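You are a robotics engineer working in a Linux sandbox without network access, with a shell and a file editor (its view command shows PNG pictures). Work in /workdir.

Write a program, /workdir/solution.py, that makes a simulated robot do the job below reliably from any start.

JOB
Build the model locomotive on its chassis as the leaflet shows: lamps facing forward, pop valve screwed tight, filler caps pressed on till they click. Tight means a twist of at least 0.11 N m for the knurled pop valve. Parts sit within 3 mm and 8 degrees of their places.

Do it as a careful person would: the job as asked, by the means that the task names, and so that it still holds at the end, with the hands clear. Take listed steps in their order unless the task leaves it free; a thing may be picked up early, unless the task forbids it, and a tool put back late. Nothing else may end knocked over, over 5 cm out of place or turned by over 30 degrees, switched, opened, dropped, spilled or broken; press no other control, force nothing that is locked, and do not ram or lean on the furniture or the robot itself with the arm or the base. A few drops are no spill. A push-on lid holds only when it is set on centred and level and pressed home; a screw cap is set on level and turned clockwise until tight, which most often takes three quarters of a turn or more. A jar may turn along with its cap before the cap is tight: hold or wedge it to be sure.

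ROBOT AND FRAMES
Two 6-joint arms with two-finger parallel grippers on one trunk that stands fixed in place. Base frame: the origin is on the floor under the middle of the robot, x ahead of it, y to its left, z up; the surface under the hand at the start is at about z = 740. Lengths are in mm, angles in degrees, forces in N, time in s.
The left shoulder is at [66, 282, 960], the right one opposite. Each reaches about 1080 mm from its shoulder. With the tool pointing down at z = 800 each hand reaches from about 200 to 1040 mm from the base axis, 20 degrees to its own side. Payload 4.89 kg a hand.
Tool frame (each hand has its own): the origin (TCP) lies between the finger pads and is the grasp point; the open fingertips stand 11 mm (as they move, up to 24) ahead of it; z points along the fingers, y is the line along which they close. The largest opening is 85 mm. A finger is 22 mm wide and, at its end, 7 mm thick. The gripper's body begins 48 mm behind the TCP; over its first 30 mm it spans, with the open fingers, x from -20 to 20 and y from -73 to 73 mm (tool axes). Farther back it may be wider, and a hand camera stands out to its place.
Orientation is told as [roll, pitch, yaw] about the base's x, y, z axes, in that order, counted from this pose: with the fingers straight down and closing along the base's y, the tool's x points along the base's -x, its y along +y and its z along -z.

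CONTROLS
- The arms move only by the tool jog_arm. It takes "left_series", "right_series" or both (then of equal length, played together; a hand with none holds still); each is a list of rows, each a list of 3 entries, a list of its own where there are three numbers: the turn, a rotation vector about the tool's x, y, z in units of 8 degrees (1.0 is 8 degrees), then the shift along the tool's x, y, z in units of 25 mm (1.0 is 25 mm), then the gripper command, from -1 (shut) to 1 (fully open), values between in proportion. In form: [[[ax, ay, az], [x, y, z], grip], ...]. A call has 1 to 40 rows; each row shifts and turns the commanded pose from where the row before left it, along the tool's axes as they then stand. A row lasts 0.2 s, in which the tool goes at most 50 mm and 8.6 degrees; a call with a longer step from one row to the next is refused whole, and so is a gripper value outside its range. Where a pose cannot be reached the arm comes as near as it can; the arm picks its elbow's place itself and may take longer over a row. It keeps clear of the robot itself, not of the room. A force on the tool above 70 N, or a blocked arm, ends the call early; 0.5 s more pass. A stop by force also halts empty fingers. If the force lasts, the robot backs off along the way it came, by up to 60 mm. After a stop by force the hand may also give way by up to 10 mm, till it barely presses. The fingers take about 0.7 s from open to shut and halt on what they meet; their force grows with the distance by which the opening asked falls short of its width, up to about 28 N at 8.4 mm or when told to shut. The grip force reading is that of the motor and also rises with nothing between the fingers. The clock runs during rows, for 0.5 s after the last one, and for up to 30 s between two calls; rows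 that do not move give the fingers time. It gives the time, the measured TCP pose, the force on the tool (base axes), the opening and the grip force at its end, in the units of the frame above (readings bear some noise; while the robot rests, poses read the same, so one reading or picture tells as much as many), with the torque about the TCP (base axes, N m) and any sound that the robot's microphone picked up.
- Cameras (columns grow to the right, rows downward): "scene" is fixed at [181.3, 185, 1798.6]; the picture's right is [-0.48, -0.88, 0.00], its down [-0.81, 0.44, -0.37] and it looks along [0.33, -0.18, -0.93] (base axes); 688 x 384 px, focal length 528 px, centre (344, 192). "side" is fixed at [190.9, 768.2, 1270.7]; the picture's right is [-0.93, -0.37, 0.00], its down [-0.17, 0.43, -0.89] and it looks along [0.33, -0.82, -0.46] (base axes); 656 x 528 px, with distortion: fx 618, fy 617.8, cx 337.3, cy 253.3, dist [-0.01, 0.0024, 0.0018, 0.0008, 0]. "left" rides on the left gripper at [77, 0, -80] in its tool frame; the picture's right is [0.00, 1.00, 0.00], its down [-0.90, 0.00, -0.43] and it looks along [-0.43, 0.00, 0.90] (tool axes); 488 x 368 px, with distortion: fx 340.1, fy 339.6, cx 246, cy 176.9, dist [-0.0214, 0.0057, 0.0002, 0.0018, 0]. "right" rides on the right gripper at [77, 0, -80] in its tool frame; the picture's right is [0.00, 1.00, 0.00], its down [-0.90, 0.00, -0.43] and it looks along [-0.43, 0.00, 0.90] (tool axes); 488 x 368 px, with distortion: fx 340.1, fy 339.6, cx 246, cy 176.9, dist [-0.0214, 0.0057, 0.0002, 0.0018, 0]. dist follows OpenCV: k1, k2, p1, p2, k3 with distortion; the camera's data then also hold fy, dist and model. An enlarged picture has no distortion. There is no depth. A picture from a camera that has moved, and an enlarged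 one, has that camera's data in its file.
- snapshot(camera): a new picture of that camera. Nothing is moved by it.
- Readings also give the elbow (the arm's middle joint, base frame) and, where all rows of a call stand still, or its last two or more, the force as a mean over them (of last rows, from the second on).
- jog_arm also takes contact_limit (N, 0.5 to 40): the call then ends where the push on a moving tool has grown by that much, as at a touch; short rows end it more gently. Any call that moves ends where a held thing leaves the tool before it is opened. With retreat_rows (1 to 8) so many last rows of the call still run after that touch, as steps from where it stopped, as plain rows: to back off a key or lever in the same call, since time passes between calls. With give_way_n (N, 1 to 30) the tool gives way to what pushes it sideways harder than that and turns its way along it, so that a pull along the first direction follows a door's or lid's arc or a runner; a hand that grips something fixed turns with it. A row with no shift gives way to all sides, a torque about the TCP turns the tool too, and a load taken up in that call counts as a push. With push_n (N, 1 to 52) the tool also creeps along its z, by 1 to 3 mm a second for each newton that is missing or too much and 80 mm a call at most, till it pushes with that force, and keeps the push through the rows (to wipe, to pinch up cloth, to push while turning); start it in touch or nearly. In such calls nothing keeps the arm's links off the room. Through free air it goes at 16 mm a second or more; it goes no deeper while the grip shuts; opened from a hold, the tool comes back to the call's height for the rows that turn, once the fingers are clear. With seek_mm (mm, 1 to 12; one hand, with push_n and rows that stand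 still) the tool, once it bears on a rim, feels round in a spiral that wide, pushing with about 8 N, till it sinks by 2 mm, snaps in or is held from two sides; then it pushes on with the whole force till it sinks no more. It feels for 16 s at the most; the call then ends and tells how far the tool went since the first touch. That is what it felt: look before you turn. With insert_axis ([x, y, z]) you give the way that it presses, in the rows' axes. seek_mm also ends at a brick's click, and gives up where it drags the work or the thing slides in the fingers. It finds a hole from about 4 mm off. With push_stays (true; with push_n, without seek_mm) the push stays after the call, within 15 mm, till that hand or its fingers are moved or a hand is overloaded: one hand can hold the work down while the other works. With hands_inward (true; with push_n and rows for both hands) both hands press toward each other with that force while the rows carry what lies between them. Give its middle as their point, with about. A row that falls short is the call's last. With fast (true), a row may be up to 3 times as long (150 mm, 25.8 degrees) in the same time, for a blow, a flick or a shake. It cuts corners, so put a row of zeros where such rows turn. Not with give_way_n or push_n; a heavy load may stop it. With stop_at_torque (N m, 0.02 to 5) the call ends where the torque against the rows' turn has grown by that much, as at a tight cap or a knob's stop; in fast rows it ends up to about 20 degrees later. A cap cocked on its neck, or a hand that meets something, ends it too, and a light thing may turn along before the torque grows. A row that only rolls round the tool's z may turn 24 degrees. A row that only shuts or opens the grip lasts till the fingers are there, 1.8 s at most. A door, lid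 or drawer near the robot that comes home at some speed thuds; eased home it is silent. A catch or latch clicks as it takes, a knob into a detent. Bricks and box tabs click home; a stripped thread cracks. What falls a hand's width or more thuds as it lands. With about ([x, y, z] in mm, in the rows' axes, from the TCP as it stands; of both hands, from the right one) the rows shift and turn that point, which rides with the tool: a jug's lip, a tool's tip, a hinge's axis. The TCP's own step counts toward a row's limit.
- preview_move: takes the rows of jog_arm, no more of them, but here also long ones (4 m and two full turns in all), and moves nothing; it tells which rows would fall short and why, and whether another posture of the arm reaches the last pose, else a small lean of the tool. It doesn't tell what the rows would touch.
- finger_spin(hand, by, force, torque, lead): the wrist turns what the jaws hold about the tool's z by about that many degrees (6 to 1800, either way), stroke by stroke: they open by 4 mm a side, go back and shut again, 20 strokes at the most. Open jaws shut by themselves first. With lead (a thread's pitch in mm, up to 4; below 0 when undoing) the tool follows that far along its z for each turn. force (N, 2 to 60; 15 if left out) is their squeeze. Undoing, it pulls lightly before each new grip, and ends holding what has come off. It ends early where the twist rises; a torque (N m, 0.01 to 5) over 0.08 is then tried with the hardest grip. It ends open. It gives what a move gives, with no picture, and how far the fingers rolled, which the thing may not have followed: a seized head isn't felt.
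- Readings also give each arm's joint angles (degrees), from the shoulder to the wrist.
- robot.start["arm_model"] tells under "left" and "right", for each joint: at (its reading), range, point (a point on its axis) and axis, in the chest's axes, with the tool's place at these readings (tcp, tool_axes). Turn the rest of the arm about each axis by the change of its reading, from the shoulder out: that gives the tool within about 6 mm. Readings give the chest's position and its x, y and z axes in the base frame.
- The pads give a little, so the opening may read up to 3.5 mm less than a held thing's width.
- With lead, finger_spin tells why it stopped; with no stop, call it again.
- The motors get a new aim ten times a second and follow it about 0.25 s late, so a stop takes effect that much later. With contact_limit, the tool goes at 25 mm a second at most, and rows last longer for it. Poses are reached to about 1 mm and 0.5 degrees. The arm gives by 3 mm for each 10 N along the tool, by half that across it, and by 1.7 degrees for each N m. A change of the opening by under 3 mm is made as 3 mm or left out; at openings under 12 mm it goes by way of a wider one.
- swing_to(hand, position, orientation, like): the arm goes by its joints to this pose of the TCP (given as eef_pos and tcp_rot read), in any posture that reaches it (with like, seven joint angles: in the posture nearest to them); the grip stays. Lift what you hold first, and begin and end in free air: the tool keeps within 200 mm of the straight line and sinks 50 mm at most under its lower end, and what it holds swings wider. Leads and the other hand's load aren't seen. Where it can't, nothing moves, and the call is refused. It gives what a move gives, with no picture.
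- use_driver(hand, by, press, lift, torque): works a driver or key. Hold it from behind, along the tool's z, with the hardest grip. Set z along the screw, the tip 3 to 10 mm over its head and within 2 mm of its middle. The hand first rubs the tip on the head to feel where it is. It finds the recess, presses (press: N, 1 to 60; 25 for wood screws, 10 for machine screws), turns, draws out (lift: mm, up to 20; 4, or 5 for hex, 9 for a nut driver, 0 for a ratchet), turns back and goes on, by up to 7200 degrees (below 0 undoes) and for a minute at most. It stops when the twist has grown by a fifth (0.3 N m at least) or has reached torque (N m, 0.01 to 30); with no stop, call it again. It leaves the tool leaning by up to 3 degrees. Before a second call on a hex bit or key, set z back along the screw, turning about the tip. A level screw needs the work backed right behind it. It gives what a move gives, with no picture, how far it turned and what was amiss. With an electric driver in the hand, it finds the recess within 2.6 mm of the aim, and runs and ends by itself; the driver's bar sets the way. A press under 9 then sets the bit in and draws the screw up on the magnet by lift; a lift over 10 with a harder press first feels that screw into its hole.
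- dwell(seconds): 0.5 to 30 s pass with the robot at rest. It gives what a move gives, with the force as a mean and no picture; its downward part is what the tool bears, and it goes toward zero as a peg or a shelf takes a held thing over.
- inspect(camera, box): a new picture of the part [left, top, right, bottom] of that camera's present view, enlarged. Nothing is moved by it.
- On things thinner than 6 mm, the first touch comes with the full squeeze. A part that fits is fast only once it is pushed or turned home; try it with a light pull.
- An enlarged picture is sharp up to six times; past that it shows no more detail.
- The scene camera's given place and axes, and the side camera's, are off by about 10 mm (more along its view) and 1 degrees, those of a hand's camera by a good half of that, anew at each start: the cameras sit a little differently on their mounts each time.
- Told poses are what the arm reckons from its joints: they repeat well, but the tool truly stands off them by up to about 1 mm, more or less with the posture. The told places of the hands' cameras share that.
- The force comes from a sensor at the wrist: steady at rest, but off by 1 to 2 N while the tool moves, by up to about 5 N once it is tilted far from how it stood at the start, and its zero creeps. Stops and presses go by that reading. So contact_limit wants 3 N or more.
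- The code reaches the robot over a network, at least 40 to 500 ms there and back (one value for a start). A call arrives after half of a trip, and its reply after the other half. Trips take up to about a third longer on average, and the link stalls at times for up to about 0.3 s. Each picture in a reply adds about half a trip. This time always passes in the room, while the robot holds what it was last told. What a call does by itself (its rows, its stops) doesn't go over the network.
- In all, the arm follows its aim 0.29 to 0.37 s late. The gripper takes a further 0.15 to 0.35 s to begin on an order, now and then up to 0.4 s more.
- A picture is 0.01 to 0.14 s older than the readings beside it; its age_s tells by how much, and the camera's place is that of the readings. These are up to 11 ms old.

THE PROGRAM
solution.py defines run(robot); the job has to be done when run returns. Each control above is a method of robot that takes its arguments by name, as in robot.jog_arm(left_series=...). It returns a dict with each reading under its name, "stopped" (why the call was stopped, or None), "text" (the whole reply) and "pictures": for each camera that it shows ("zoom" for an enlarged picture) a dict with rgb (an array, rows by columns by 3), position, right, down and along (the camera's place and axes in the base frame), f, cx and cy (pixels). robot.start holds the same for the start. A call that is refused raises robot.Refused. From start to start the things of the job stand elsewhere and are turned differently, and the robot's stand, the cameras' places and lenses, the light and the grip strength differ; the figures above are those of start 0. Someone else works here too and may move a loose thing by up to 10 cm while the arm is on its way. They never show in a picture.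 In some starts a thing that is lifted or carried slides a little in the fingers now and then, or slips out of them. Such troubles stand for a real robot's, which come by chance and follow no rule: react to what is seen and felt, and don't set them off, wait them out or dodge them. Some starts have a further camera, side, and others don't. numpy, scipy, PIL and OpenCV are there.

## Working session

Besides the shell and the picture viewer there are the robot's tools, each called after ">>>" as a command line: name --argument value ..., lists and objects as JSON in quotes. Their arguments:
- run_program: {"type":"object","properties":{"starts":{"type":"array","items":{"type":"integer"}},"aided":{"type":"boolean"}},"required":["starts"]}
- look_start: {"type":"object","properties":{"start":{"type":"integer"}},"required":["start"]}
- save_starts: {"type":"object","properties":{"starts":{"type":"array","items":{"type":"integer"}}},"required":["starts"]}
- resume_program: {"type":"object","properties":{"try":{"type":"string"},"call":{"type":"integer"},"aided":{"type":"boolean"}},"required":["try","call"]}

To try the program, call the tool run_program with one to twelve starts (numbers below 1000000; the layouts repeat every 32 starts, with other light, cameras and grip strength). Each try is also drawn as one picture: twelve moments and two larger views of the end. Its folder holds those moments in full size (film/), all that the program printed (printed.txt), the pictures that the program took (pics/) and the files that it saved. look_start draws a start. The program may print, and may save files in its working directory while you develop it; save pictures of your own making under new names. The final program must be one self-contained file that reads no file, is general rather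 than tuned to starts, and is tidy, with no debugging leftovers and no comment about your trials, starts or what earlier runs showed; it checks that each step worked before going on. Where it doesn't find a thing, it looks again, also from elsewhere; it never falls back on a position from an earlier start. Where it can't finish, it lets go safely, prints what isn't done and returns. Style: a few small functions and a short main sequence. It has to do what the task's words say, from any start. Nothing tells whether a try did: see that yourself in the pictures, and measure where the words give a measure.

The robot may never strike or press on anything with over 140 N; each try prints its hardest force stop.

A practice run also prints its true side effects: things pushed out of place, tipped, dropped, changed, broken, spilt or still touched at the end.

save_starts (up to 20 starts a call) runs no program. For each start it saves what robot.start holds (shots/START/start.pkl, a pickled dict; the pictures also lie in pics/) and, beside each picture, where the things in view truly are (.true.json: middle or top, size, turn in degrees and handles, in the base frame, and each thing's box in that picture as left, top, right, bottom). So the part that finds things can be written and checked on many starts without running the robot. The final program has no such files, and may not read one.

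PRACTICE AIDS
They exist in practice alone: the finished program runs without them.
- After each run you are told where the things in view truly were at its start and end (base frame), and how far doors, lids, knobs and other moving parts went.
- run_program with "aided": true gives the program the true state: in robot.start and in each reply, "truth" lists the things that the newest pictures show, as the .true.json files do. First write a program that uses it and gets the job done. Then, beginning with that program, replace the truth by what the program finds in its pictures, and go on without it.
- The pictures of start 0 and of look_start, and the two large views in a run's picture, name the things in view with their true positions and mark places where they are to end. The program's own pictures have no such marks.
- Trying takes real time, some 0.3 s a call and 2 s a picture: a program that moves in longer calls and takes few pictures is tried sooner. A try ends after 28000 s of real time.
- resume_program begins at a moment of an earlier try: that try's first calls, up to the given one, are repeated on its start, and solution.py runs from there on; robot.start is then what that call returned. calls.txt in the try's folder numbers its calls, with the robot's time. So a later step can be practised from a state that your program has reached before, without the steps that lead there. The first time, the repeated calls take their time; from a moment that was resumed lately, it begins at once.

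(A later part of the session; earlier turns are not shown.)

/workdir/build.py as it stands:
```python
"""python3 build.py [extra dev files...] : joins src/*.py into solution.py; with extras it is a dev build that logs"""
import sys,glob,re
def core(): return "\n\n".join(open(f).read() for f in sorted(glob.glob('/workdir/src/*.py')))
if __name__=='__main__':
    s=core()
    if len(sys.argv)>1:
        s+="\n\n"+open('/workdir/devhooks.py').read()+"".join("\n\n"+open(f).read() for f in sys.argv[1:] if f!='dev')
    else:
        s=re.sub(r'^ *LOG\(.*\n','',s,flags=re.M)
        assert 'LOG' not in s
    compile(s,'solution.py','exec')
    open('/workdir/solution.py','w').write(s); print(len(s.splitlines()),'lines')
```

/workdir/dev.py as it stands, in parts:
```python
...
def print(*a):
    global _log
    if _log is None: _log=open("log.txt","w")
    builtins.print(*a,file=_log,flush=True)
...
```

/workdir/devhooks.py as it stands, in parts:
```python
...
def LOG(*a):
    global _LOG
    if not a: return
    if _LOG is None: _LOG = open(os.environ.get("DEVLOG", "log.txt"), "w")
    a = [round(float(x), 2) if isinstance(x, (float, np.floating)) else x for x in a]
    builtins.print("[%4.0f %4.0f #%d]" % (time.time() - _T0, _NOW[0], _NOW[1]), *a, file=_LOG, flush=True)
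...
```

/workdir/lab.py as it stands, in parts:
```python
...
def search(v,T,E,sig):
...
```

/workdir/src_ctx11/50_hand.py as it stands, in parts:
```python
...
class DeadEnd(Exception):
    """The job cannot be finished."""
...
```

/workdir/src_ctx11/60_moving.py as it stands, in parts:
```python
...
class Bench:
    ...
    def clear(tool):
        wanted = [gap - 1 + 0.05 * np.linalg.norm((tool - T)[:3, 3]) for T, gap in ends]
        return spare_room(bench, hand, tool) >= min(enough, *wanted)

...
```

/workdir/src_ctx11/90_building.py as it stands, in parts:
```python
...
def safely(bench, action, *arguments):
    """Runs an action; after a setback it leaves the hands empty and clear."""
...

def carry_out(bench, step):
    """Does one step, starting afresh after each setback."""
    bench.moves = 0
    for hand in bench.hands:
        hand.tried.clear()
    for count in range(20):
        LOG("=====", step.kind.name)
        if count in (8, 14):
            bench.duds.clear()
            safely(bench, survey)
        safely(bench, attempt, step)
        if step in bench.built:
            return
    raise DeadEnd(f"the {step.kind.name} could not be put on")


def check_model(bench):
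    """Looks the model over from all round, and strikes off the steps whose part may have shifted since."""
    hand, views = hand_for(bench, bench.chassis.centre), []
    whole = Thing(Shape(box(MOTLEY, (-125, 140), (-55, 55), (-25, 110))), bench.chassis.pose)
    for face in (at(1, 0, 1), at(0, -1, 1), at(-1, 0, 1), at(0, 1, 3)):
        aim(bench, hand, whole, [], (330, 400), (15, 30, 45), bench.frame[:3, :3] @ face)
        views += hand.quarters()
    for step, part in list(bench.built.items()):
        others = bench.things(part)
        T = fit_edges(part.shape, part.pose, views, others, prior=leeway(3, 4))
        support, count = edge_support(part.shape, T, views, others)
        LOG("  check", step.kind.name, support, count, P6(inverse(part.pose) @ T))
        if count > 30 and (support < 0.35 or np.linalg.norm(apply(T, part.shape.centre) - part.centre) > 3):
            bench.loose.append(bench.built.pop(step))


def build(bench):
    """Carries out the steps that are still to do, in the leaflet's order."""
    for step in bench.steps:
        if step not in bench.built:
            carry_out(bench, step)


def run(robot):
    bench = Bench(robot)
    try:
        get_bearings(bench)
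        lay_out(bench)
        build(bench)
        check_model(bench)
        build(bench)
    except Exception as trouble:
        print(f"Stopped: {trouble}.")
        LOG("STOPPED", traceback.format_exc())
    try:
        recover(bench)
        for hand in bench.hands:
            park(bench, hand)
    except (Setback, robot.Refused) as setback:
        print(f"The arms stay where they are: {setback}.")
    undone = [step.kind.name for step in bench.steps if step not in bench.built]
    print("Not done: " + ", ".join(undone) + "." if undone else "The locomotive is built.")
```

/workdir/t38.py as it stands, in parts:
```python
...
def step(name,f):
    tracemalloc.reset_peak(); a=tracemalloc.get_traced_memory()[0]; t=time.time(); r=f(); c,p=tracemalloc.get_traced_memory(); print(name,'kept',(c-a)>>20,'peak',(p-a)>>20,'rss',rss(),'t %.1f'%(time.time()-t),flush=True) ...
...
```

```bash
cd /workdir; export OMP_NUM_THREADS=1 OPENBLAS_NUM_THREADS=1 DEVLOG=/tmp/x.log; python3 - <<'E'
from ed import sub
s=open('src/90_building.py').read()
i=s.index('def carry_out'); j=s.index('def check_model'); k=s.index('def build(bench)'); l=s.index('def run(robot)')
check=s[j:k]
new=check+'''def to_do(bench):
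    return [step for step in bench.steps if step not in bench.built]


def carry_out(bench, step):
    """Does one step, starting afresh after each setback; leaves off if an earlier step proves to have come undone."""
    bench.moves = 0
    for hand in bench.hands:
        hand.tried.clear()
    for count in range(20):
        LOG("=====", step.kind.name)
        if count in (7, 14):
            bench.duds.clear()
            safely(bench, check_model)
            safely(bench, survey)
        else:
            safely(bench, attempt, step)
        if to_do(bench)[:1] != [step]:
            return
    raise DeadEnd(f"the {step.kind.name} could not be put on")


def build(bench):
    """Carries out the steps that are still to do, in the leaflet's order."""
    for _ in range(len(bench.steps) + 6):
        if to_do(bench):
            carry_out(bench, to_do(bench)[0])


'''
s=s[:i]+new+s[l:]
s=s.replace("undone = [step.kind.name for step in bench.steps if step not in bench.built]","undone = [step.kind.name for step in to_do(bench)]")
open('src/90_building.py','w').write(s)
E
grep -c "=====" runs/03[245]*/log.txt | tr '\n' ' '; python3 - <<'E'
import glob,re,itertools,collections
c=collections.Counter()
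for f in glob.glob('/workdir/runs/0[23]*/log.txt'):
    ks=[l.split('=====')[1].strip() for l in open(f) if '=====' in l]
    for k,g in itertools.groupby(ks):
        n=len(list(g)); 
        if n>=7: print(f[14:-8],k,n)
E
python3 build.py dev
```

```text
runs/032_start100/log.txt:38 runs/032_start101/log.txt:41 runs/032_start102/log.txt:37 runs/032_start103/log.txt:44 runs/032_start104/log.txt:36 runs/032_start98/log.txt:40 runs/034_start105/log.txt:38 runs/034_start17/log.txt:42 runs/034_start48/log.txt:41 runs/034_start49/log.txt:41 runs/034_start52/log.txt:37 runs/034_start81/log.txt:40 runs/035_start17/log.txt:41 runs/035_start65/log.txt:41 runs/035_start71/log.txt:42 runs/035_start80/log.txt:54 runs/035_start99/log.txt:42 024_start35 side tank 9
024_start35 filler cap 12
024_start35 smokebox 20
030_start76 buffer 12
023_start45 side tank 7
027_start70 buffer 7
030_start72 buffer 16
024_start41 side tank 10
024_start41 coal bunker 20
029_start65 buffer 20
023_start38 buffer 24
026_start40 lamp 7
024_start39 filler cap 10
032_start103 lamp 8
035_start80 coal bunker 11
035_start80 cab front 20
029_start69 buffer 20
024_start32 boiler 20
026_start44 lamp 10
029_start76 buffer 13
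029_start72 buffer 15
024_start33 lamp 9
024_start36 filler cap 9
027_start66 lamp 20
2481 lines
```

>>> run_program --starts '[80,112,50,51,82,83]'

```text
start 80: the program ran to its end; ended at 1798 s after 821 calls; force stops 0; side effects: none; picture: runs/036_start80/film.png
truly, at the start (base frame, mm): side tank middle [492.0, 369.0, 763.0], turned 75.0 degrees; side tank middle [406.0, 102.0, 767.0], turned -10.0 degrees; green boiler middle [590.0, 325.0, 785.0], turned -95.0 degrees; black smokebox middle [550.0, -225.0, 786.0], turned -99.0 degrees; smokebox door middle [422.0, -266.0, 768.0], turned -19.0 degrees; copper capped chimney middle [641.0, -448.0, 763.0], turned -2.0 degrees; brass dome middle [602.0, -294.0, 764.0], turned 116.0 degrees; red gas tank middle [618.0, -232.0, 771.0], turned -120.0 degrees; cab front middle [483.0, 192.0, 797.0], turned -90.0 degrees; coal bunker middle [483.0, 277.0, 797.0], turned -90.0 degrees; cab roof middle [389.0, -411.0, 757.0], turned -176.0 degrees; front buffer middle [390.0, -109.0, 756.0], turned -168.0 degrees; white head lamp middle [619.0, -34.0, 761.0], turned 72.0 degrees; front buffer middle [368.0, 37.0, 756.0], turned -160.0 degrees; white head lamp middle [435.0, -190.0, 761.0], turned 83.0 degrees; tank filler cap middle [435.0, 52.0, 755.0], turned -90.0 degrees
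truly, at the end (base frame, mm): side tank middle [491.0, -30.0, 839.0], turned -90.0 degrees; side tank middle [569.0, -30.0, 839.0], turned -90.0 degrees; green boiler middle [530.0, -35.0, 857.0], turned -90.0 degrees; black smokebox middle [530.0, -111.0, 858.0], turned -90.0 degrees; smokebox door middle [530.0, -131.0, 855.0], turned -90.0 degrees; copper capped chimney middle [530.0, -111.0, 906.0], turned -150.0 degrees; brass dome middle [531.0, -57.0, 895.0], turned 44.0 degrees; cab front middle [530.0, 30.0, 869.0], turned -90.0 degrees; coal bunker middle [530.0, 81.0, 869.0], turned -90.0 degrees; cab roof middle [531.0, 52.0, 919.0], turned 90.0 degrees; front buffer middle [562.0, -153.0, 807.0], turned -91.0 degrees; white head lamp middle [571.0, -142.0, 833.0], turned -90.0 degrees; front buffer middle [498.0, -152.0, 807.0], turned -90.0 degrees; white head lamp middle [489.0, -142.0, 833.0], turned -90.0 degrees; tank filler cap middle [491.0, -30.0, 858.0], turned -39.0 degrees; tank filler cap middle [569.0, -30.0, 858.0], turned -118.0 degrees
The locomotive is built.

start 112: the program ran to its end; ended at 1663 s after 815 calls; force stops 0; side effects: none; picture: runs/036_start112/film.png
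truly, at the start (base frame, mm): side tank middle [492.0, 369.0, 763.0], turned 75.0 degrees; side tank middle [406.0, 102.0, 767.0], turned -10.0 degrees; green boiler middle [590.0, 325.0, 785.0], turned -95.0 degrees; black smokebox middle [550.0, -225.0, 786.0], turned -99.0 degrees; smokebox door middle [422.0, -266.0, 768.0], turned -19.0 degrees; copper capped chimney middle [641.0, -448.0, 763.0], turned -2.0 degrees; brass dome middle [602.0, -294.0, 764.0], turned 116.0 degrees; red gas tank middle [618.0, -232.0, 771.0], turned -120.0 degrees; cab front middle [483.0, 192.0, 797.0], turned -90.0 degrees; coal bunker middle [483.0, 277.0, 797.0], turned -90.0 degrees; cab roof middle [389.0, -411.0, 757.0], turned -176.0 degrees; front buffer middle [390.0, -109.0, 756.0], turned -168.0 degrees; white head lamp middle [619.0, -34.0, 761.0], turned 72.0 degrees; front buffer middle [368.0, 37.0, 756.0], turned -160.0 degrees; white head lamp middle [435.0, -190.0, 761.0], turned 83.0 degrees; tank filler cap middle [435.0, 52.0, 755.0], turned -90.0 degrees
truly, at the end (base frame, mm): side tank middle [491.0, -30.0, 839.0], turned -90.0 degrees; side tank middle [570.0, -30.0, 839.0], turned 90.0 degrees; green boiler middle [530.0, -35.0, 857.0], turned -90.0 degrees; black smokebox middle [531.0, -111.0, 858.0], turned -90.0 degrees; smokebox door middle [531.0, -131.0, 855.0], turned -90.0 degrees; copper capped chimney middle [531.0, -110.0, 906.0], turned -100.0 degrees; brass dome middle [531.0, -57.0, 895.0], turned 118.0 degrees; red gas tank middle [530.0, 53.0, 843.0], turned -166.0 degrees; cab front middle [530.0, 30.0, 869.0], turned -90.0 degrees; coal bunker middle [530.0, 81.0, 869.0], turned -90.0 degrees; cab roof middle [531.0, 52.0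, 919.0], turned 90.0 degrees; front buffer middle [563.0, -152.0, 807.0], turned -90.0 degrees; white head lamp middle [490.0, -142.0, 833.0], turned -89.0 degrees; front buffer middle [498.0, -152.0, 807.0], turned -90.0 degrees; white head lamp middle [572.0, -142.0, 833.0], turned -90.0 degrees; tank filler cap middle [491.0, -30.0, 858.0], turned -58.0 degrees
The locomotive is built.

start 50: the program ran to its end; ended at 1676 s after 850 calls; force stops 0; side effects: none; picture: runs/036_start50/film.png
truly, at the start (base frame, mm): side tank middle [472.0, 134.0, 767.0], turned 21.0 degrees; side tank middle [428.0, 14.0, 765.0], turned -69.0 degrees; green boiler middle [567.0, 300.0, 776.0], turned -28.0 degrees; black smokebox middle [707.0, -323.0, 786.0], turned 77.0 degrees; smokebox door middle [623.0, -308.0, 768.0], turned 150.0 degrees; copper capped chimney middle [467.0, -536.0, 763.0], turned -39.0 degrees; brass dome middle [727.0, -522.0, 755.0], turned -125.0 degrees; red gas tank middle [511.0, -273.0, 771.0], turned 72.0 degrees; cab front middle [583.0, 92.0, 797.0], turned -90.0 degrees; coal bunker middle [583.0, 177.0, 797.0], turned -90.0 degrees; cab roof middle [461.0, -403.0, 761.0], turned 91.0 degrees; front buffer middle [449.0, -242.0, 756.0], turned 114.0 degrees; white head lamp middle [449.0, -100.0, 761.0], turned -106.0 degrees; front buffer middle [420.0, -309.0, 748.0], turned -121.0 degrees; white head lamp middle [723.0, -268.0, 761.0], turned 17.0 degrees; tank filler cap middle [536.0, -63.0, 755.0], turned 133.0 degrees
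truly, at the end (base frame, mm): side tank middle [591.0, -130.0, 839.0], turned -90.0 degrees; side tank middle [669.0, -130.0, 839.0], turned 90.0 degrees; green boiler middle [630.0, -135.0, 857.0], turned -90.0 degrees; black smokebox middle [630.0, -211.0, 858.0], turned -90.0 degrees; smokebox door middle [630.0, -231.0, 854.0], turned -90.0 degrees; copper capped chimney middle [630.0, -211.0, 906.0], turned -3.0 degrees; brass dome middle [630.0, -157.0, 895.0], turned 102.0 degrees; red gas tank middle [630.0, -47.0, 843.0], turned 12.0 degrees; cab front middle [630.0, -70.0, 869.0], turned -90.0 degrees; coal bunker middle [630.0, -19.0, 869.0], turned -90.0 degrees; cab roof middle [629.0, -49.0, 919.0], turned -90.0 degrees; front buffer middle [662.0, -252.0, 807.0], turned -90.0 degrees; white head lamp middle [589.0, -242.0, 833.0], turned -90.0 degrees; front buffer middle [598.0, -253.0, 807.0], turned -91.0 degrees; white head lamp middle [671.0, -242.0, 833.0], turned -89.0 degrees; tank filler cap middle [669.0, -130.0, 858.0], turned 49.0 degrees
Setback: the fingers did not close on the filler cap.
Setback: the lamp has slid too far in the fingers.
The locomotive is built.

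start 51: the program ran to its end; ended at 1884 s after 916 calls; force stops 0; side effects: none; picture: runs/036_start51/film.png
truly, at the start (base frame, mm): side tank middle [412.0, 214.0, 767.0], turned 145.0 degrees; side tank middle [437.0, 25.0, 767.0], turned 70.0 degrees; green boiler middle [517.0, 320.0, 776.0], turned 14.0 degrees; black smokebox middle [604.0, -263.0, 786.0], turned -6.0 degrees; smokebox door middle [465.0, -324.0, 768.0], turned 76.0 degrees; copper capped chimney middle [585.0, -355.0, 772.0], turned 43.0 degrees; brass dome middle [627.0, -488.0, 755.0], turned -21.0 degrees; red gas tank middle [432.0, -129.0, 771.0], turned 174.0 degrees; cab front middle [533.0, 142.0, 797.0], turned -90.0 degrees; coal bunker middle [533.0, 227.0, 797.0], turned -90.0 degrees; cab roof middle [442.0, -428.0, 762.0], turned 89.0 degrees; front buffer middle [659.0, -275.0, 756.0], turned 100.0 degrees; white head lamp middle [675.0, 30.0, 761.0], turned -27.0 degrees; front buffer middle [435.0, -195.0, 756.0], turned -119.0 degrees; white head lamp middle [411.0, -55.0, 761.0], turned 149.0 degrees; tank filler cap middle [500.0, 35.0, 755.0], turned -46.0 degrees
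truly, at the end (base frame, mm): side tank middle [541.0, -80.0, 839.0], turned 90.0 degrees; side tank middle [619.0, -80.0, 839.0], turned -90.0 degrees; green boiler middle [580.0, -85.0, 857.0], turned -90.0 degrees; black smokebox middle [580.0, -161.0, 858.0], turned -90.0 degrees; smokebox door middle [581.0, -181.0, 855.0], turned -90.0 degrees; copper capped chimney middle [581.0, -161.0, 906.0], turned -169.0 degrees; brass dome middle [581.0, -107.0, 895.0], turned -39.0 degrees; red gas tank middle [580.0, 3.0, 843.0], turned -59.0 degrees; cab front middle [581.0, -20.0, 869.0], turned -90.0 degrees; coal bunker middle [580.0, 31.0, 869.0], turned -90.0 degrees; cab roof middle [580.0, 2.0, 919.0], turned 90.0 degrees; front buffer middle [612.0, -202.0, 807.0], turned -90.0 degrees; white head lamp middle [539.0, -192.0, 833.0], turned -90.0 degrees; front buffer middle [549.0, -202.0, 807.0], turned -90.0 degrees; white head lamp middle [621.0, -192.0, 833.0], turned -90.0 degrees; tank filler cap middle [541.0, -80.0, 858.0], turned -26.0 degrees
The locomotive is built.

start 82: the program ran to its end; ended at 1436 s after 791 calls; force stops 0; side effects: none; picture: runs/036_start82/film.png
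truly, at the start (base frame, mm): side tank middle [472.0, 134.0, 767.0], turned 21.0 degrees; side tank middle [428.0, 14.0, 765.0], turned -69.0 degrees; green boiler middle [567.0, 300.0, 776.0], turned -28.0 degrees; black smokebox middle [707.0, -323.0, 786.0], turned 77.0 degrees; smokebox door middle [623.0, -308.0, 768.0], turned 150.0 degrees; copper capped chimney middle [467.0, -536.0, 763.0], turned -39.0 degrees; brass dome middle [727.0, -522.0, 755.0], turned -125.0 degrees; red gas tank middle [511.0, -273.0, 771.0], turned 72.0 degrees; cab front middle [583.0, 92.0, 797.0], turned -90.0 degrees; coal bunker middle [583.0, 177.0, 797.0], turned -90.0 degrees; cab roof middle [461.0, -403.0, 761.0], turned 91.0 degrees; front buffer middle [449.0, -242.0, 756.0], turned 114.0 degrees; white head lamp middle [449.0, -100.0, 761.0], turned -106.0 degrees; front buffer middle [420.0, -309.0, 748.0], turned -121.0 degrees; white head lamp middle [723.0, -268.0, 761.0], turned 17.0 degrees; tank filler cap middle [536.0, -63.0, 755.0], turned 133.0 degrees
truly, at the end (base frame, mm): side tank middle [591.0, -130.0, 839.0], turned -90.0 degrees; side tank middle [669.0, -130.0, 839.0], turned 90.0 degrees; green boiler middle [630.0, -135.0, 857.0], turned -90.0 degrees; black smokebox middle [630.0, -211.0, 858.0], turned -90.0 degrees; smokebox door middle [630.0, -231.0, 855.0], turned -90.0 degrees; copper capped chimney middle [630.0, -211.0, 906.0], turned -10.0 degrees; brass dome middle [630.0, -157.0, 895.0], turned -26.0 degrees; red gas tank middle [631.0, -47.0, 843.0], turned 117.0 degrees; cab front middle [631.0, -70.0, 869.0], turned -90.0 degrees; coal bunker middle [630.0, -19.0, 869.0], turned -90.0 degrees; cab roof middle [630.0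, -47.0, 919.0], turned 90.0 degrees; front buffer middle [663.0, -252.0, 807.0], turned -90.0 degrees; white head lamp middle [589.0, -242.0, 833.0], turned -90.0 degrees; front buffer middle [598.0, -252.0, 807.0], turned -90.0 degrees; white head lamp middle [672.0, -242.0, 833.0], turned -90.0 degrees; tank filler cap middle [669.0, -130.0, 858.0], turned -176.0 degrees
The locomotive is built.

start 83: the program ran to its end; ended at 1760 s after 894 calls; force stops 0; side effects: none; picture: runs/036_start83/film.png
truly, at the start (base frame, mm): side tank middle [412.0, 214.0, 767.0], turned 145.0 degrees; side tank middle [437.0, 25.0, 767.0], turned 70.0 degrees; green boiler middle [516.0, 320.0, 776.0], turned 14.0 degrees; black smokebox middle [604.0, -263.0, 786.0], turned -6.0 degrees; smokebox door middle [465.0, -323.0, 768.0], turned 76.0 degrees; copper capped chimney middle [585.0, -355.0, 772.0], turned 43.0 degrees; brass dome middle [627.0, -488.0, 755.0], turned -21.0 degrees; red gas tank middle [432.0, -129.0, 771.0], turned 175.0 degrees; cab front middle [533.0, 142.0, 797.0], turned -90.0 degrees; coal bunker middle [533.0, 227.0, 797.0], turned -90.0 degrees; cab roof middle [442.0, -428.0, 762.0], turned 89.0 degrees; front buffer middle [659.0, -275.0, 756.0], turned 100.0 degrees; white head lamp middle [675.0, 30.0, 761.0], turned -27.0 degrees; front buffer middle [435.0, -195.0, 756.0], turned -119.0 degrees; white head lamp middle [411.0, -55.0, 761.0], turned 149.0 degrees; tank filler cap middle [500.0, 35.0, 755.0], turned -46.0 degrees
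truly, at the end (base frame, mm): side tank middle [541.0, -79.0, 839.0], turned 90.0 degrees; side tank middle [619.0, -80.0, 839.0], turned -90.0 degrees; green boiler middle [580.0, -85.0, 857.0], turned -89.0 degrees; black smokebox middle [580.0, -160.0, 858.0], turned -90.0 degrees; smokebox door middle [580.0, -180.0, 855.0], turned -90.0 degrees; copper capped chimney middle [580.0, -161.0, 906.0], turned -113.0 degrees; brass dome middle [581.0, -107.0, 895.0], turned -63.0 degrees; red gas tank middle [580.0, 3.0, 843.0], turned -122.0 degrees; cab front middle [581.0, -19.0, 869.0], turned -90.0 degrees; coal bunker middle [580.0, 31.0, 869.0], turned -90.0 degrees; cab roof middle [581.0, 2.0, 919.0], turned -90.0 degrees; front buffer middle [612.0, -202.0, 807.0], turned -91.0 degrees; white head lamp middle [539.0, -192.0, 833.0], turned -90.0 degrees; front buffer middle [548.0, -202.0, 807.0], turned -91.0 degrees; white head lamp middle [622.0, -192.0, 833.0], turned -90.0 degrees; tank filler cap middle [541.0, -79.0, 858.0], turned -119.0 degrees
The locomotive is built.
```

```bash
cd /workdir; ls runs/036_start50; grep -n "===== cab roof" -A22 runs/036_start50/log.txt | cut -c1-170 | head -30; grep "check " runs/036_start50/log.txt | cut -c1-120; ./S 036
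```

```text
calls.txt
film
film.png
log.txt
pics
printed.txt
solution.py
views.pkl
267:[1064 1226 #615] ===== cab roof
268-[1076 1248 #623]   examined cab roof right 160 0.7 0.78 0.0 [  0.5  -0.5   1.   -0.2  -0.6 179.8]
269-[1077 1248 #623]   plan right cost 1.24 w 29.6 grip [-0.    0.   28.17] leans [np.float64(10.0), np.float64(0.0)]
270-[1080 1258 #628]   last look 161 0.76 298 [-0.01 -0.02  0.26] [ 0.17 -0.01  0.03]
271-[1082 1262 #631]   gripped cab roof opening 29.9 of 29.6 miss [-0.08 -0.2  -0.64 -0.51  0.43 -0.11] F [-0.1  0.2 -0.3]
272-[1083 1264 #632]   lifted cab roof [ 0.2  0.2 -1.7] limit 7.17
273-[1101 1281 #637]   in hand 162 0.74 0.74 [-0.09 -0.01  0.02] [ 0.2 -0.2 -0.2]
274-[1101 1281 #638]   chassis 163 0.44 9 [ 0.66  0.   -0.  ] [ 0.3   0.9  -0.   -0.   -0.   -0.25]
275-[1104 1286 #640]    < jog_arm {'contact_limit': 4} {'stopped': "stopped in row 7 (right hand): the force on the tool changed by as much as was asked; the commanded po
276-[1104 1286 #640]     touch [-0.12  0.19  0.18  0.1   0.09  0.07] F [ 0.2  0.2 -1.2] op 29.9
277:[1106 1290 #642] ===== cab roof
278-[1113 1299 #649]   examined cab roof right 165 0.73 0.88 0.0 [-0.1  0.4 -0.6  0.3 -0.1  0.1]
279-[1113 1299 #649]   in place? cab roof [ 0.14 -0.32 -0.56] 0.33
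280-[1113 1299 #649]   in place? cab roof [ 0.14 -0.32 -0.56] 0.33
281-[1113 1299 #649] ===== buffer
282-[1119 1308 #655]   examined buffer right 167 0.8 0.67 0.0 [-0.2 -2.7  0.9 -2.6 -0.1 89.6]
283-[1120 1308 #655]   plan right cost 2.65 w 21.8 grip [16.08  0.   21.68] leans [np.float64(2.0), np.float64(15.0)]
284-[1124 1319 #660]   last look 168 0.72 89 [-0.04 -0.01 -0.06] [-0.25 -0.03 -0.02]
285-[1127 1324 #663]   gripped buffer opening 21.8 of 21.8 miss [-0.63 -0.22 -0.01 -0.1   0.19  0.14] F [ 0.3  0.5 -0.4]
286-[1128 1326 #664]   lifted buffer [-0.2  0.1 -0.9] limit 6.14
287-[1147 1345 #669]   in hand 169 0.78 0.78 [0.05 0.04 0.09] [-0.01 -0.52 -0.02]
288-[1148 1345 #670]   chassis 170 0.91 40 [-0.27 -0.56 -0.  ] [ 0.83  0.11 -0.   -0.    0.   -0.25]
289-[1152 1350 #672]    < jog_arm {'contact_limit': 4} {'stopped': "stopped in row 13 (right hand): the force on the tool changed by as much as was asked; the commanded p
290-[1152 1350 #672]     touch [ 0.05  0.12 -0.8   0.   -0.03 -0.09] F [ 0.9 -1.5 -0.3] op 21.8
291-[1154 1354 #674] ===== buffer
292-[1160 1364 #681]   chassis anew 171 [0.9 0.9 0.9] [-1.05 -0.13  0.    0.   -0.    0.23] [-0.21 -0.01 -0.   -0.   -0.   -0.01]
293-[1166 1373 #687]   examined buffer right 174 0.84 -0.04 0.0 [-0.2  0.4 -0.4 -0.1 -3.4  0. ]
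294-[1166 1373 #687]   in place? buffer [ 0.25 -0.77  0.78] 3.4
295-[1166 1373 #687]   in place? buffer [ 0.25 -0.77  0.78] 3.4
296-[1166 1373 #687] ===== buffer
[1367 1664 #848]   check side tank 0.88 460 [ 0.28 -1.04  0.54 -0.97  0.03  0.43]
[1368 1664 #848]   check side tank 0.95 498 [ 0.09  1.3   0.58  0.84 -0.16  0.26]
[1368 1664 #848]   check filler cap 0.88 202 [0.24 0.04 0.18 0.21 0.11 0.  ]
[1368 1664 #848]   check filler cap 0.81 242 [ 0.06 -0.33  0.2   0.06 -0.16  0.  ]
[1369 1664 #848]   check boiler 0.83 1366 [ 0.31  1.1   0.54  0.76 -0.16  0.11]
[1369 1664 #848]   check smokebox 0.74 757 [ 0.13  1.39 -0.15  1.09  0.02 -0.26]
[1369 1664 #848]   check chimney 0.71 638 [ 0.07  0.59  0.39 -0.04  0.4   0.  ]
[1369 1664 #848]   check dome 0.81 255 [-0.08  0.42 -0.16 -0.43 -0.55  0.  ]
[1370 1664 #848]   check pop valve 0.82 304 [-0.15 -0.2  -0.21 -1.25  0.44  0.  ]
[1370 1664 #848]   check smokebox door 0.87 307 [ 0.36 -0.49  0.74 -0.42 -1.29 -0.  ]
[1370 1664 #848]   check gas tank 0.92 56 [-0.27 -0.63  0.18 -0.45 -0.01 -0.  ]
[1370 1664 #848]   check coal bunker 0.72 630 [-0.7   0.34  0.05  0.4   0.45  0.41]
[1371 1664 #848]   check cab front 0.79 614 [-0.45 -0.07  0.44  0.02  0.41 -0.08]
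[1371 1664 #848]   check cab roof 0.74 1331 [-0.42  0.22  0.2  -0.12  0.03 -0.08]
[1371 1664 #848]   check buffer 0.81 183 [ 0.09 -0.89 -0.21 -0.29  0.59 -0.  ]
[1371 1664 #848]   check buffer 0.81 220 [ 0.31 -0.79  0.01 -0.59  0.75 -0.  ]
[1371 1664 #848]   check lamp 0.8 353 [ 0.45  0.38  0.41 -0.16 -1.27 -0.78]
[1372 1664 #848]   check lamp 0.76 413 [ 0.09  0.52  0.05 -0.73  0.68 -1.24]
== 036_start112 [1320 1648 #812]  
== 036_start50 [1372 1664 #848]  
544#228 SETBACK the fingers did not close on the filler cap 
1242#744 SETBACK the lamp has slid too far in the fingers 
== 036_start51 [1485 1870 #913]  
== 036_start80 [1403 1781 #818]  
== 036_start82 [1184 1423 #789]  
== 036_start83 [1459 1746 #892]  
```

```bash
cd /workdir; python3 - <<'E'
import glob,re,numpy as np,collections
R=collections.defaultdict(list)
for f in sorted(glob.glob('runs/03[1-6]*/log.txt')):
    for l in open(f):
        m=re.search(r'in place\? ([a-z ]+) \[(.*)\] ([\d.]+)',l)
        if m:
            v=np.array(m[2].split(),float)
            if abs(v[2])<1.8: R[m[1]].append([*v,float(m[3]),np.linalg.norm(v)])
for k,v in R.items():
    v=np.array(v); print(k.ljust(15),len(v),'mean',v[:,:3].mean(0).round(1),'sd',v[:,:3].std(0).round(1),'max d',np.sort(v[:,4])[-3:].round(1),'max ang',np.sort(v[:,3])[-2:])
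E
```

```text
side tank       116 mean [ 0.1  0.1 -0.2] sd [0.4 0.3 0.3] max d [1.3 1.4 1.4] max ang [1.24 1.24]
filler cap      144 mean [-0.   0.1  1.1] sd [0.4 0.4 0.6] max d [1.9 2.  2. ] max ang [3.43 3.8 ]
boiler          58 mean [-0.1 -0.1 -0. ] sd [0.3 0.3 0.3] max d [0.9 1.  1. ] max ang [0.75 0.75]
smokebox        58 mean [-0.3  0.1 -0.2] sd [0.4 0.3 0.4] max d [1.2 1.3 1.3] max ang [1.06 1.06]
chimney         58 mean [-0.   0.1 -0. ] sd [0.3 0.3 0.3] max d [0.9 1.  1. ] max ang [0.78 0.78]
dome            58 mean [-0.1  0.1  0.2] sd [0.3 0.3 0.4] max d [1.2 1.4 1.4] max ang [1.84 1.84]
pop valve       29 mean [ 0.   0.2 -0. ] sd [0.3 0.5 0.2] max d [1.  1.3 1.4] max ang [1.09 1.58]
smokebox door   58 mean [ 0.3  0.  -0. ] sd [0.4 0.5 0.4] max d [1.3 1.4 1.4] max ang [2.5 2.5]
gas tank        58 mean [-0.1 -0.  -0.1] sd [0.3 0.2 0.2] max d [0.8 0.9 0.9] max ang [0.77 0.77]
coal bunker     58 mean [-0.1 -0.1 -0.2] sd [0.3 0.3 0.4] max d [1.  1.2 1.2] max ang [1.26 1.26]
cab front       56 mean [ 0.   0.  -0.2] sd [0.3 0.4 0.5] max d [1.4 1.4 1.4] max ang [0.6 0.6]
cab roof        56 mean [-0.1  0.   0. ] sd [0.5 0.5 0.3] max d [1.4 1.4 1.4] max ang [0.82 0.82]
buffer          108 mean [ 0.2 -0.   0.5] sd [0.4 0.5 0.3] max d [1.3 1.5 1.5] max ang [3.94 3.94]
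lamp            112 mean [-0.1  0.  -0.4] sd [0.3 0.4 0.5] max d [1.4 1.5 1.5] max ang [3.88 3.88]
```

```bash
cd /workdir; python3 build.py; awk 'length>122' solution.py | wc -l; grep -n "LOG\|traceback\|pickle\|open(" solution.py | head; cp solution.py final_b.py
```

```text
2399 lines
0
```

>>> run_program --starts '[21,22,23,24,25,26]'

```text
start 21: the program ran to its end; ended at 2061 s after 938 calls; force stops 0; side effects: none; picture: runs/037_start21/film.png
truly, at the start (base frame, mm): side tank middle [469.0, 325.0, 767.0], turned 178.0 degrees; side tank middle [401.0, 137.0, 767.0], turned -55.0 degrees; green boiler middle [597.0, 407.0, 776.0], turned -42.0 degrees; black smokebox middle [630.0, -233.0, 786.0], turned -90.0 degrees; smokebox door middle [530.0, -258.0, 777.0], turned -90.0 degrees; copper capped chimney middle [464.0, -434.0, 752.0], turned -177.0 degrees; brass dome middle [373.0, -309.0, 759.0], turned -155.0 degrees; red gas tank middle [443.0, -47.0, 771.0], turned -78.0 degrees; cab front middle [533.0, 192.0, 797.0], turned -90.0 degrees; coal bunker middle [533.0, 277.0, 797.0], turned -90.0 degrees; cab roof middle [638.0, -418.0, 754.0], turned 35.0 degrees; front buffer middle [532.0, -205.0, 756.0], turned 7.0 degrees; white head lamp middle [432.0, -160.0, 761.0], turned -124.0 degrees; front buffer middle [376.0, -173.0, 751.0], turned -39.0 degrees; white head lamp middle [423.0, -3.0, 761.0], turned -173.0 degrees; tank filler cap middle [485.0, 52.0, 755.0], turned -90.0 degrees
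truly, at the end (base frame, mm): side tank middle [542.0, -30.0, 839.0], turned 90.0 degrees; side tank middle [620.0, -30.0, 839.0], turned 90.0 degrees; green boiler middle [581.0, -35.0, 857.0], turned -90.0 degrees; black smokebox middle [581.0, -111.0, 858.0], turned -90.0 degrees; smokebox door middle [581.0, -131.0, 854.0], turned -90.0 degrees; copper capped chimney middle [581.0, -111.0, 906.0], turned -33.0 degrees; brass dome middle [581.0, -57.0, 895.0], turned -7.0 degrees; red gas tank middle [581.0, 53.0, 843.0], turned -30.0 degrees; cab front middle [581.0, 30.0, 869.0], turned -90.0 degrees; coal bunker middle [581.0, 81.0, 869.0], turned -89.0 degrees; cab roof middle [582.0, 53.0, 919.0], turned 90.0 degrees; front buffer middle [613.0, -152.0, 807.0], turned -91.0 degrees; white head lamp middle [622.0, -142.0, 833.0], turned -91.0 degrees; front buffer middle [549.0, -152.0, 807.0], turned -90.0 degrees; white head lamp middle [540.0, -142.0, 833.0], turned -90.0 degrees; tank filler cap middle [620.0, -30.0, 858.0], turned 15.0 degrees
Setback: the side tank has left the fingers.
Setback: the cab front has left the fingers.
The locomotive is built.

start 22: the program ran to its end; ended at 1571 s after 858 calls; force stops 0; side effects: none; picture: runs/037_start22/film.png
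truly, at the start (base frame, mm): side tank middle [522.0, 365.0, 763.0], turned -101.0 degrees; side tank middle [408.0, 177.0, 767.0], turned 171.0 degrees; green boiler middle [638.0, 283.0, 785.0], turned -86.0 degrees; black smokebox middle [630.0, -233.0, 786.0], turned -90.0 degrees; smokebox door middle [565.0, -194.0, 768.0], turned 155.0 degrees; copper capped chimney middle [465.0, -337.0, 772.0], turned 158.0 degrees; brass dome middle [696.0, -323.0, 755.0], turned -104.0 degrees; red gas tank middle [454.0, 22.0, 771.0], turned 22.0 degrees; cab front middle [533.0, 192.0, 797.0], turned -90.0 degrees; coal bunker middle [533.0, 277.0, 797.0], turned -90.0 degrees; cab roof middle [464.0, -420.0, 754.0], turned 1.0 degrees; front buffer middle [417.0, -257.0, 756.0], turned -20.0 degrees; white head lamp middle [457.0, 120.0, 761.0], turned 53.0 degrees; front buffer middle [374.0, -107.0, 747.0], turned -114.0 degrees; white head lamp middle [392.0, 102.0, 761.0], turned 110.0 degrees; tank filler cap middle [529.0, 134.0, 755.0], turned -6.0 degrees
truly, at the end (base frame, mm): side tank middle [541.0, -30.0, 839.0], turned 90.0 degrees; side tank middle [619.0, -30.0, 839.0], turned 90.0 degrees; green boiler middle [580.0, -35.0, 857.0], turned -90.0 degrees; black smokebox middle [580.0, -111.0, 858.0], turned -89.0 degrees; smokebox door middle [580.0, -131.0, 855.0], turned -89.0 degrees; copper capped chimney middle [580.0, -111.0, 906.0], turned -178.0 degrees; brass dome middle [581.0, -57.0, 895.0], turned -7.0 degrees; red gas tank middle [581.0, 53.0, 843.0], turned -165.0 degrees; cab front middle [580.0, 30.0, 869.0], turned -90.0 degrees; coal bunker middle [580.0, 81.0, 869.0], turned -90.0 degrees; cab roof middle [581.0, 52.0,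 919.0], turned 90.0 degrees; front buffer middle [613.0, -152.0, 807.0], turned -90.0 degrees; white head lamp middle [621.0, -142.0, 833.0], turned -90.0 degrees; front buffer middle [548.0, -153.0, 807.0], turned -91.0 degrees; white head lamp middle [539.0, -142.0, 833.0], turned -90.0 degrees; tank filler cap middle [619.0, -30.0, 859.0], turned -34.0 degrees
Setback: the fingers did not close on the filler cap.
The locomotive is built.

start 23: the program ran to its end; ended at 1717 s after 801 calls; force stops 0; side effects: none; picture: runs/037_start23/film.png
truly, at the start (base frame, mm): side tank middle [468.0, 372.0, 763.0], turned -95.0 degrees; side tank middle [477.0, 127.0, 767.0], turned -90.0 degrees; green boiler middle [712.0, 307.0, 785.0], turned 11.0 degrees; black smokebox middle [442.0, -22.0, 786.0], turned 72.0 degrees; smokebox door middle [672.0, -199.0, 768.0], turned -166.0 degrees; copper capped chimney middle [649.0, -296.0, 772.0], turned 19.0 degrees; brass dome middle [587.0, -352.0, 764.0], turned 124.0 degrees; red gas tank middle [496.0, -138.0, 771.0], turned -137.0 degrees; cab front middle [583.0, 192.0, 797.0], turned -90.0 degrees; coal bunker middle [583.0, 277.0, 797.0], turned -90.0 degrees; cab roof middle [460.0, -352.0, 760.0], turned -170.0 degrees; front buffer middle [463.0, -242.0, 757.0], turned -76.0 degrees; white head lamp middle [713.0, 84.0, 761.0], turned -78.0 degrees; front buffer middle [444.0, -181.0, 757.0], turned 88.0 degrees; white head lamp middle [443.0, 134.0, 761.0], turned -97.0 degrees; tank filler cap middle [535.0, 52.0, 755.0], turned -90.0 degrees
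truly, at the end (base frame, mm): side tank middle [591.0, -30.0, 839.0], turned 90.0 degrees; side tank middle [669.0, -30.0, 839.0], turned 90.0 degrees; green boiler middle [630.0, -36.0, 857.0], turned -90.0 degrees; black smokebox middle [630.0, -111.0, 858.0], turned -89.0 degrees; smokebox door middle [630.0, -131.0, 855.0], turned -90.0 degrees; copper capped chimney middle [630.0, -111.0, 906.0], turned -92.0 degrees; brass dome middle [631.0, -58.0, 895.0], turned -55.0 degrees; red gas tank middle [631.0, 53.0, 843.0], turned 5.0 degrees; cab front middle [631.0, 30.0, 869.0], turned -90.0 degrees; coal bunker middle [631.0, 80.0, 869.0], turned -90.0 degrees; cab roof middle [631.0, 52.0, 919.0], turned 90.0 degrees; front buffer middle [663.0, -153.0, 807.0], turned -90.0 degrees; white head lamp middle [671.0, -142.0, 833.0], turned -89.0 degrees; front buffer middle [598.0, -153.0, 807.0], turned -90.0 degrees; white head lamp middle [589.0, -142.0, 833.0], turned -90.0 degrees; tank filler cap middle [669.0, -30.0, 858.0], turned -13.0 degrees
The locomotive is built.

start 24: the program ran to its end; ended at 1652 s after 874 calls; force stops 0; side effects: none; picture: runs/037_start24/film.png
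truly, at the start (base frame, mm): side tank middle [636.0, 351.0, 758.0], turned -179.0 degrees; side tank middle [577.0, 94.0, 767.0], turned 114.0 degrees; green boiler middle [783.0, 334.0, 776.0], turned -131.0 degrees; black smokebox middle [760.0, -298.0, 786.0], turned -124.0 degrees; smokebox door middle [680.0, -308.0, 777.0], turned -90.0 degrees; copper capped chimney middle [829.0, -479.0, 763.0], turned -55.0 degrees; brass dome middle [914.0, -382.0, 754.0], turned -82.0 degrees; red gas tank middle [549.0, -304.0, 771.0], turned 107.0 degrees; cab front middle [683.0, 142.0, 797.0], turned -90.0 degrees; coal bunker middle [683.0, 227.0, 797.0], turned -90.0 degrees; cab roof middle [638.0, -446.0, 757.0], turned -89.0 degrees; front buffer middle [542.0, -225.0, 755.0], turned -35.0 degrees; white head lamp middle [807.0, 103.0, 761.0], turned 50.0 degrees; front buffer middle [592.0, -135.0, 757.0], turned 175.0 degrees; white head lamp middle [540.0, -49.0, 761.0], turned 63.0 degrees; tank filler cap middle [635.0, 2.0, 755.0], turned -90.0 degrees
truly, at the end (base frame, mm): side tank middle [691.0, -80.0, 839.0], turned -90.0 degrees; side tank middle [769.0, -80.0, 839.0], turned -90.0 degrees; green boiler middle [730.0, -84.0, 857.0], turned -89.0 degrees; black smokebox middle [730.0, -160.0, 858.0], turned -90.0 degrees; smokebox door middle [730.0, -180.0, 855.0], turned -90.0 degrees; copper capped chimney middle [730.0, -160.0, 906.0], turned -30.0 degrees; brass dome middle [731.0, -106.0, 895.0], turned -101.0 degrees; red gas tank middle [730.0, 3.0, 843.0], turned 119.0 degrees; cab front middle [730.0, -20.0, 869.0], turned -89.0 degrees; coal bunker middle [730.0, 32.0, 869.0], turned -90.0 degrees; cab roof middle [731.0, 2.0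, 919.0], turned 90.0 degrees; front buffer middle [698.0, -202.0, 807.0], turned -90.0 degrees; white head lamp middle [689.0, -192.0, 833.0], turned -90.0 degrees; front buffer middle [762.0, -202.0, 807.0], turned -89.0 degrees; white head lamp middle [771.0, -192.0, 833.0], turned -90.0 degrees; tank filler cap middle [769.0, -80.0, 858.0], turned -54.0 degrees
The locomotive is built.

start 25: the program ran to its end; ended at 1908 s after 899 calls; force stops 0; side effects: none; picture: runs/037_start25/film.png
truly, at the start (base frame, mm): side tank middle [391.0, 287.0, 752.0], turned 5.0 degrees; side tank middle [353.0, 22.0, 767.0], turned -1.0 degrees; green boiler middle [548.0, 114.0, 785.0], turned 104.0 degrees; black smokebox middle [541.0, -359.0, 786.0], turned -72.0 degrees; smokebox door middle [430.0, -358.0, 777.0], turned -90.0 degrees; copper capped chimney middle [552.0, -533.0, 752.0], turned -177.0 degrees; brass dome middle [477.0, -551.0, 755.0], turned -175.0 degrees; red gas tank middle [292.0, -26.0, 771.0], turned -91.0 degrees; cab front middle [433.0, 92.0, 797.0], turned -90.0 degrees; coal bunker middle [433.0, 177.0, 797.0], turned -90.0 degrees; cab roof middle [327.0, -518.0, 754.0], turned -127.0 degrees; front buffer middle [274.0, -335.0, 751.0], turned 156.0 degrees; white head lamp middle [365.0, -231.0, 761.0], turned 19.0 degrees; front buffer middle [412.0, -302.0, 757.0], turned -157.0 degrees; white head lamp middle [368.0, -352.0, 761.0], turned -47.0 degrees; tank filler cap middle [385.0, -48.0, 755.0], turned -90.0 degrees
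truly, at the end (base frame, mm): side tank middle [441.0, -129.0, 839.0], turned -90.0 degrees; side tank middle [519.0, -129.0, 839.0], turned -90.0 degrees; green boiler middle [480.0, -135.0, 857.0], turned -90.0 degrees; black smokebox middle [480.0, -210.0, 858.0], turned -90.0 degrees; smokebox door middle [480.0, -230.0, 855.0], turned -89.0 degrees; copper capped chimney middle [480.0, -210.0, 906.0], turned 92.0 degrees; brass dome middle [481.0, -157.0, 895.0], turned -176.0 degrees; red gas tank middle [480.0, -47.0, 843.0], turned -158.0 degrees; cab front middle [481.0, -69.0, 869.0], turned -90.0 degrees; coal bunker middle [480.0, -19.0, 869.0], turned -90.0 degrees; cab roof middle [480.0, -47.0, 919.0], turned -90.0 degrees; front buffer middle [449.0, -252.0, 807.0], turned -90.0 degrees; white head lamp middle [521.0, -242.0, 833.0], turned -90.0 degrees; front buffer middle [512.0, -252.0, 807.0], turned -90.0 degrees; white head lamp middle [440.0, -242.0, 833.0], turned -90.0 degrees; tank filler cap middle [441.0, -129.0, 858.0], turned 122.0 degrees
The locomotive is built.

start 26: the program ran to its end; ended at 1564 s after 804 calls; force stops 0; side effects: none; picture: runs/037_start26/film.png
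truly, at the start (base frame, mm): side tank middle [643.0, 399.0, 758.0], turned -37.0 degrees; side tank middle [498.0, 114.0, 767.0], turned -42.0 degrees; green boiler middle [716.0, 259.0, 785.0], turned 119.0 degrees; black smokebox middle [645.0, -216.0, 786.0], turned 175.0 degrees; smokebox door middle [580.0, -258.0, 777.0], turned -90.0 degrees; copper capped chimney middle [712.0, -293.0, 772.0], turned 96.0 degrees; brass dome middle [664.0, -290.0, 764.0], turned -40.0 degrees; red gas tank middle [554.0, -210.0, 771.0], turned -167.0 degrees; cab front middle [583.0, 192.0, 797.0], turned -90.0 degrees; coal bunker middle [583.0, 277.0, 797.0], turned -90.0 degrees; cab roof middle [524.0, -435.0, 753.0], turned 134.0 degrees; front buffer middle [511.0, -152.0, 756.0], turned 26.0 degrees; white head lamp middle [512.0, 42.0, 761.0], turned 71.0 degrees; front buffer middle [479.0, -241.0, 756.0], turned 16.0 degrees; white head lamp middle [475.0, 22.0, 761.0], turned 78.0 degrees; tank filler cap middle [627.0, 140.0, 755.0], turned -71.0 degrees
truly, at the end (base frame, mm): side tank middle [591.0, -30.0, 839.0], turned -90.0 degrees; side tank middle [670.0, -30.0, 839.0], turned -90.0 degrees; green boiler middle [630.0, -35.0, 857.0], turned -90.0 degrees; black smokebox middle [631.0, -111.0, 858.0], turned -90.0 degrees; smokebox door middle [631.0, -131.0, 855.0], turned -90.0 degrees; copper capped chimney middle [631.0, -111.0, 906.0], turned -64.0 degrees; brass dome middle [631.0, -57.0, 895.0], turned 96.0 degrees; red gas tank middle [630.0, 53.0, 843.0], turned -62.0 degrees; cab front middle [631.0, 30.0, 869.0], turned -90.0 degrees; coal bunker middle [630.0, 81.0, 869.0], turned -90.0 degrees; cab roof middle [630.0, 52.0, 919.0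], turned -90.0 degrees; front buffer middle [662.0, -152.0, 807.0], turned -90.0 degrees; white head lamp middle [671.0, -142.0, 833.0], turned -90.0 degrees; front buffer middle [599.0, -152.0, 807.0], turned -89.0 degrees; white head lamp middle [589.0, -142.0, 833.0], turned -90.0 degrees; tank filler cap middle [591.0, -30.0, 858.0], turned -149.0 degrees
The locomotive is built.
```

View /workdir/runs/037_start21/film.png

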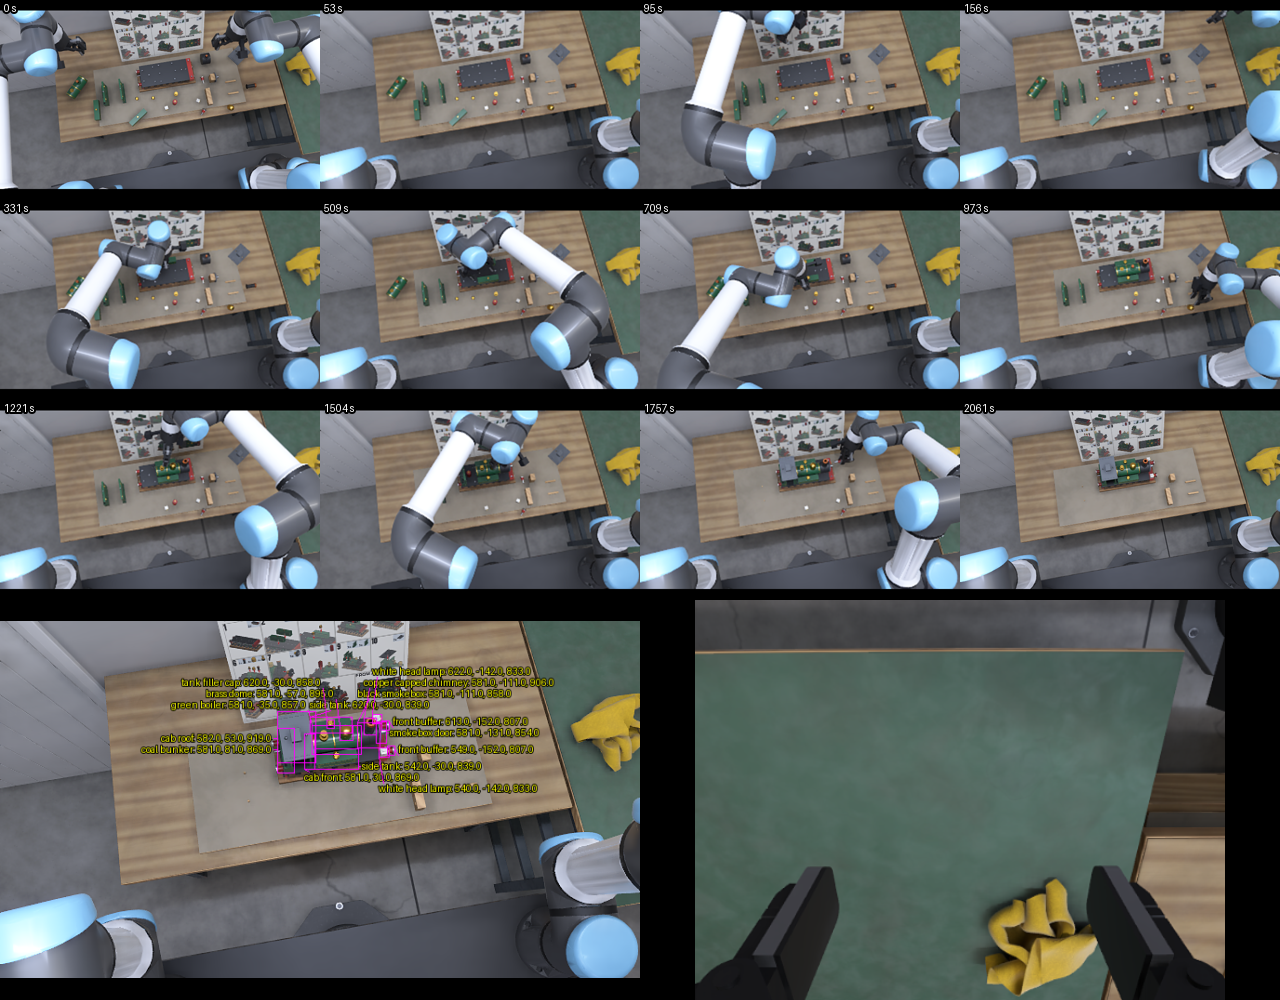

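```bash
cd /workdir; for r in runs/037_*; do echo $r $(grep -c . $r/calls.txt) spin=$(grep -c finger_spin $r/calls.txt); done; head -c 600 runs/037_start21/calls.txt; grep -i "finger_spin" runs/037_start21/calls.txt | cut -c1-250; ls runs/037_start21/film
```

```text
runs/037_start21 938 spin=3
runs/037_start22 858 spin=3
runs/037_start23 801 spin=3
runs/037_start24 874 spin=3
runs/037_start25 899 spin=3
runs/037_start26 804 spin=3
1 4.7 s preview_move
2 9.8 s jog_arm
3 10.4 s preview_move
4 12.9 s jog_arm
5 13.4 s inspect
6 15.1 s preview_move
7 18.0 s jog_arm
8 18.4 s inspect
9 20.2 s preview_move
10 25.3 s jog_arm
11 25.8 s inspect
12 27.4 s preview_move
13 29.9 s jog_arm
14 30.4 s inspect
15 32.1 s preview_move
16 40.0 s jog_arm
17 40.5 s inspect
18 42.1 s preview_move
19 44.2 s jog_arm
20 44.6 s inspect
21 46.8 s preview_move
22 52.7 s jog_arm
23 53.5 s preview_move
24 60.2 s jog_arm
25 60.7 s inspect
26 62.4 s preview_move
27 69.2 s jog_arm
28 69.7 s inspect
29 71.4 s preview_move
30 74.5 s jog_arm
31 75.0 s inspec518 1157.2 s finger_spin
519 1193.5 s finger_spin
520 1206.2 s finger_spin
00_0s.png
01_53s.png
02_95s.png
03_156s.png
04_331s.png
05_509s.png
06_709s.png
07_973s.png
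08_1221s.png
09_1504s.png
10_1757s.png
11_2061s.png
```

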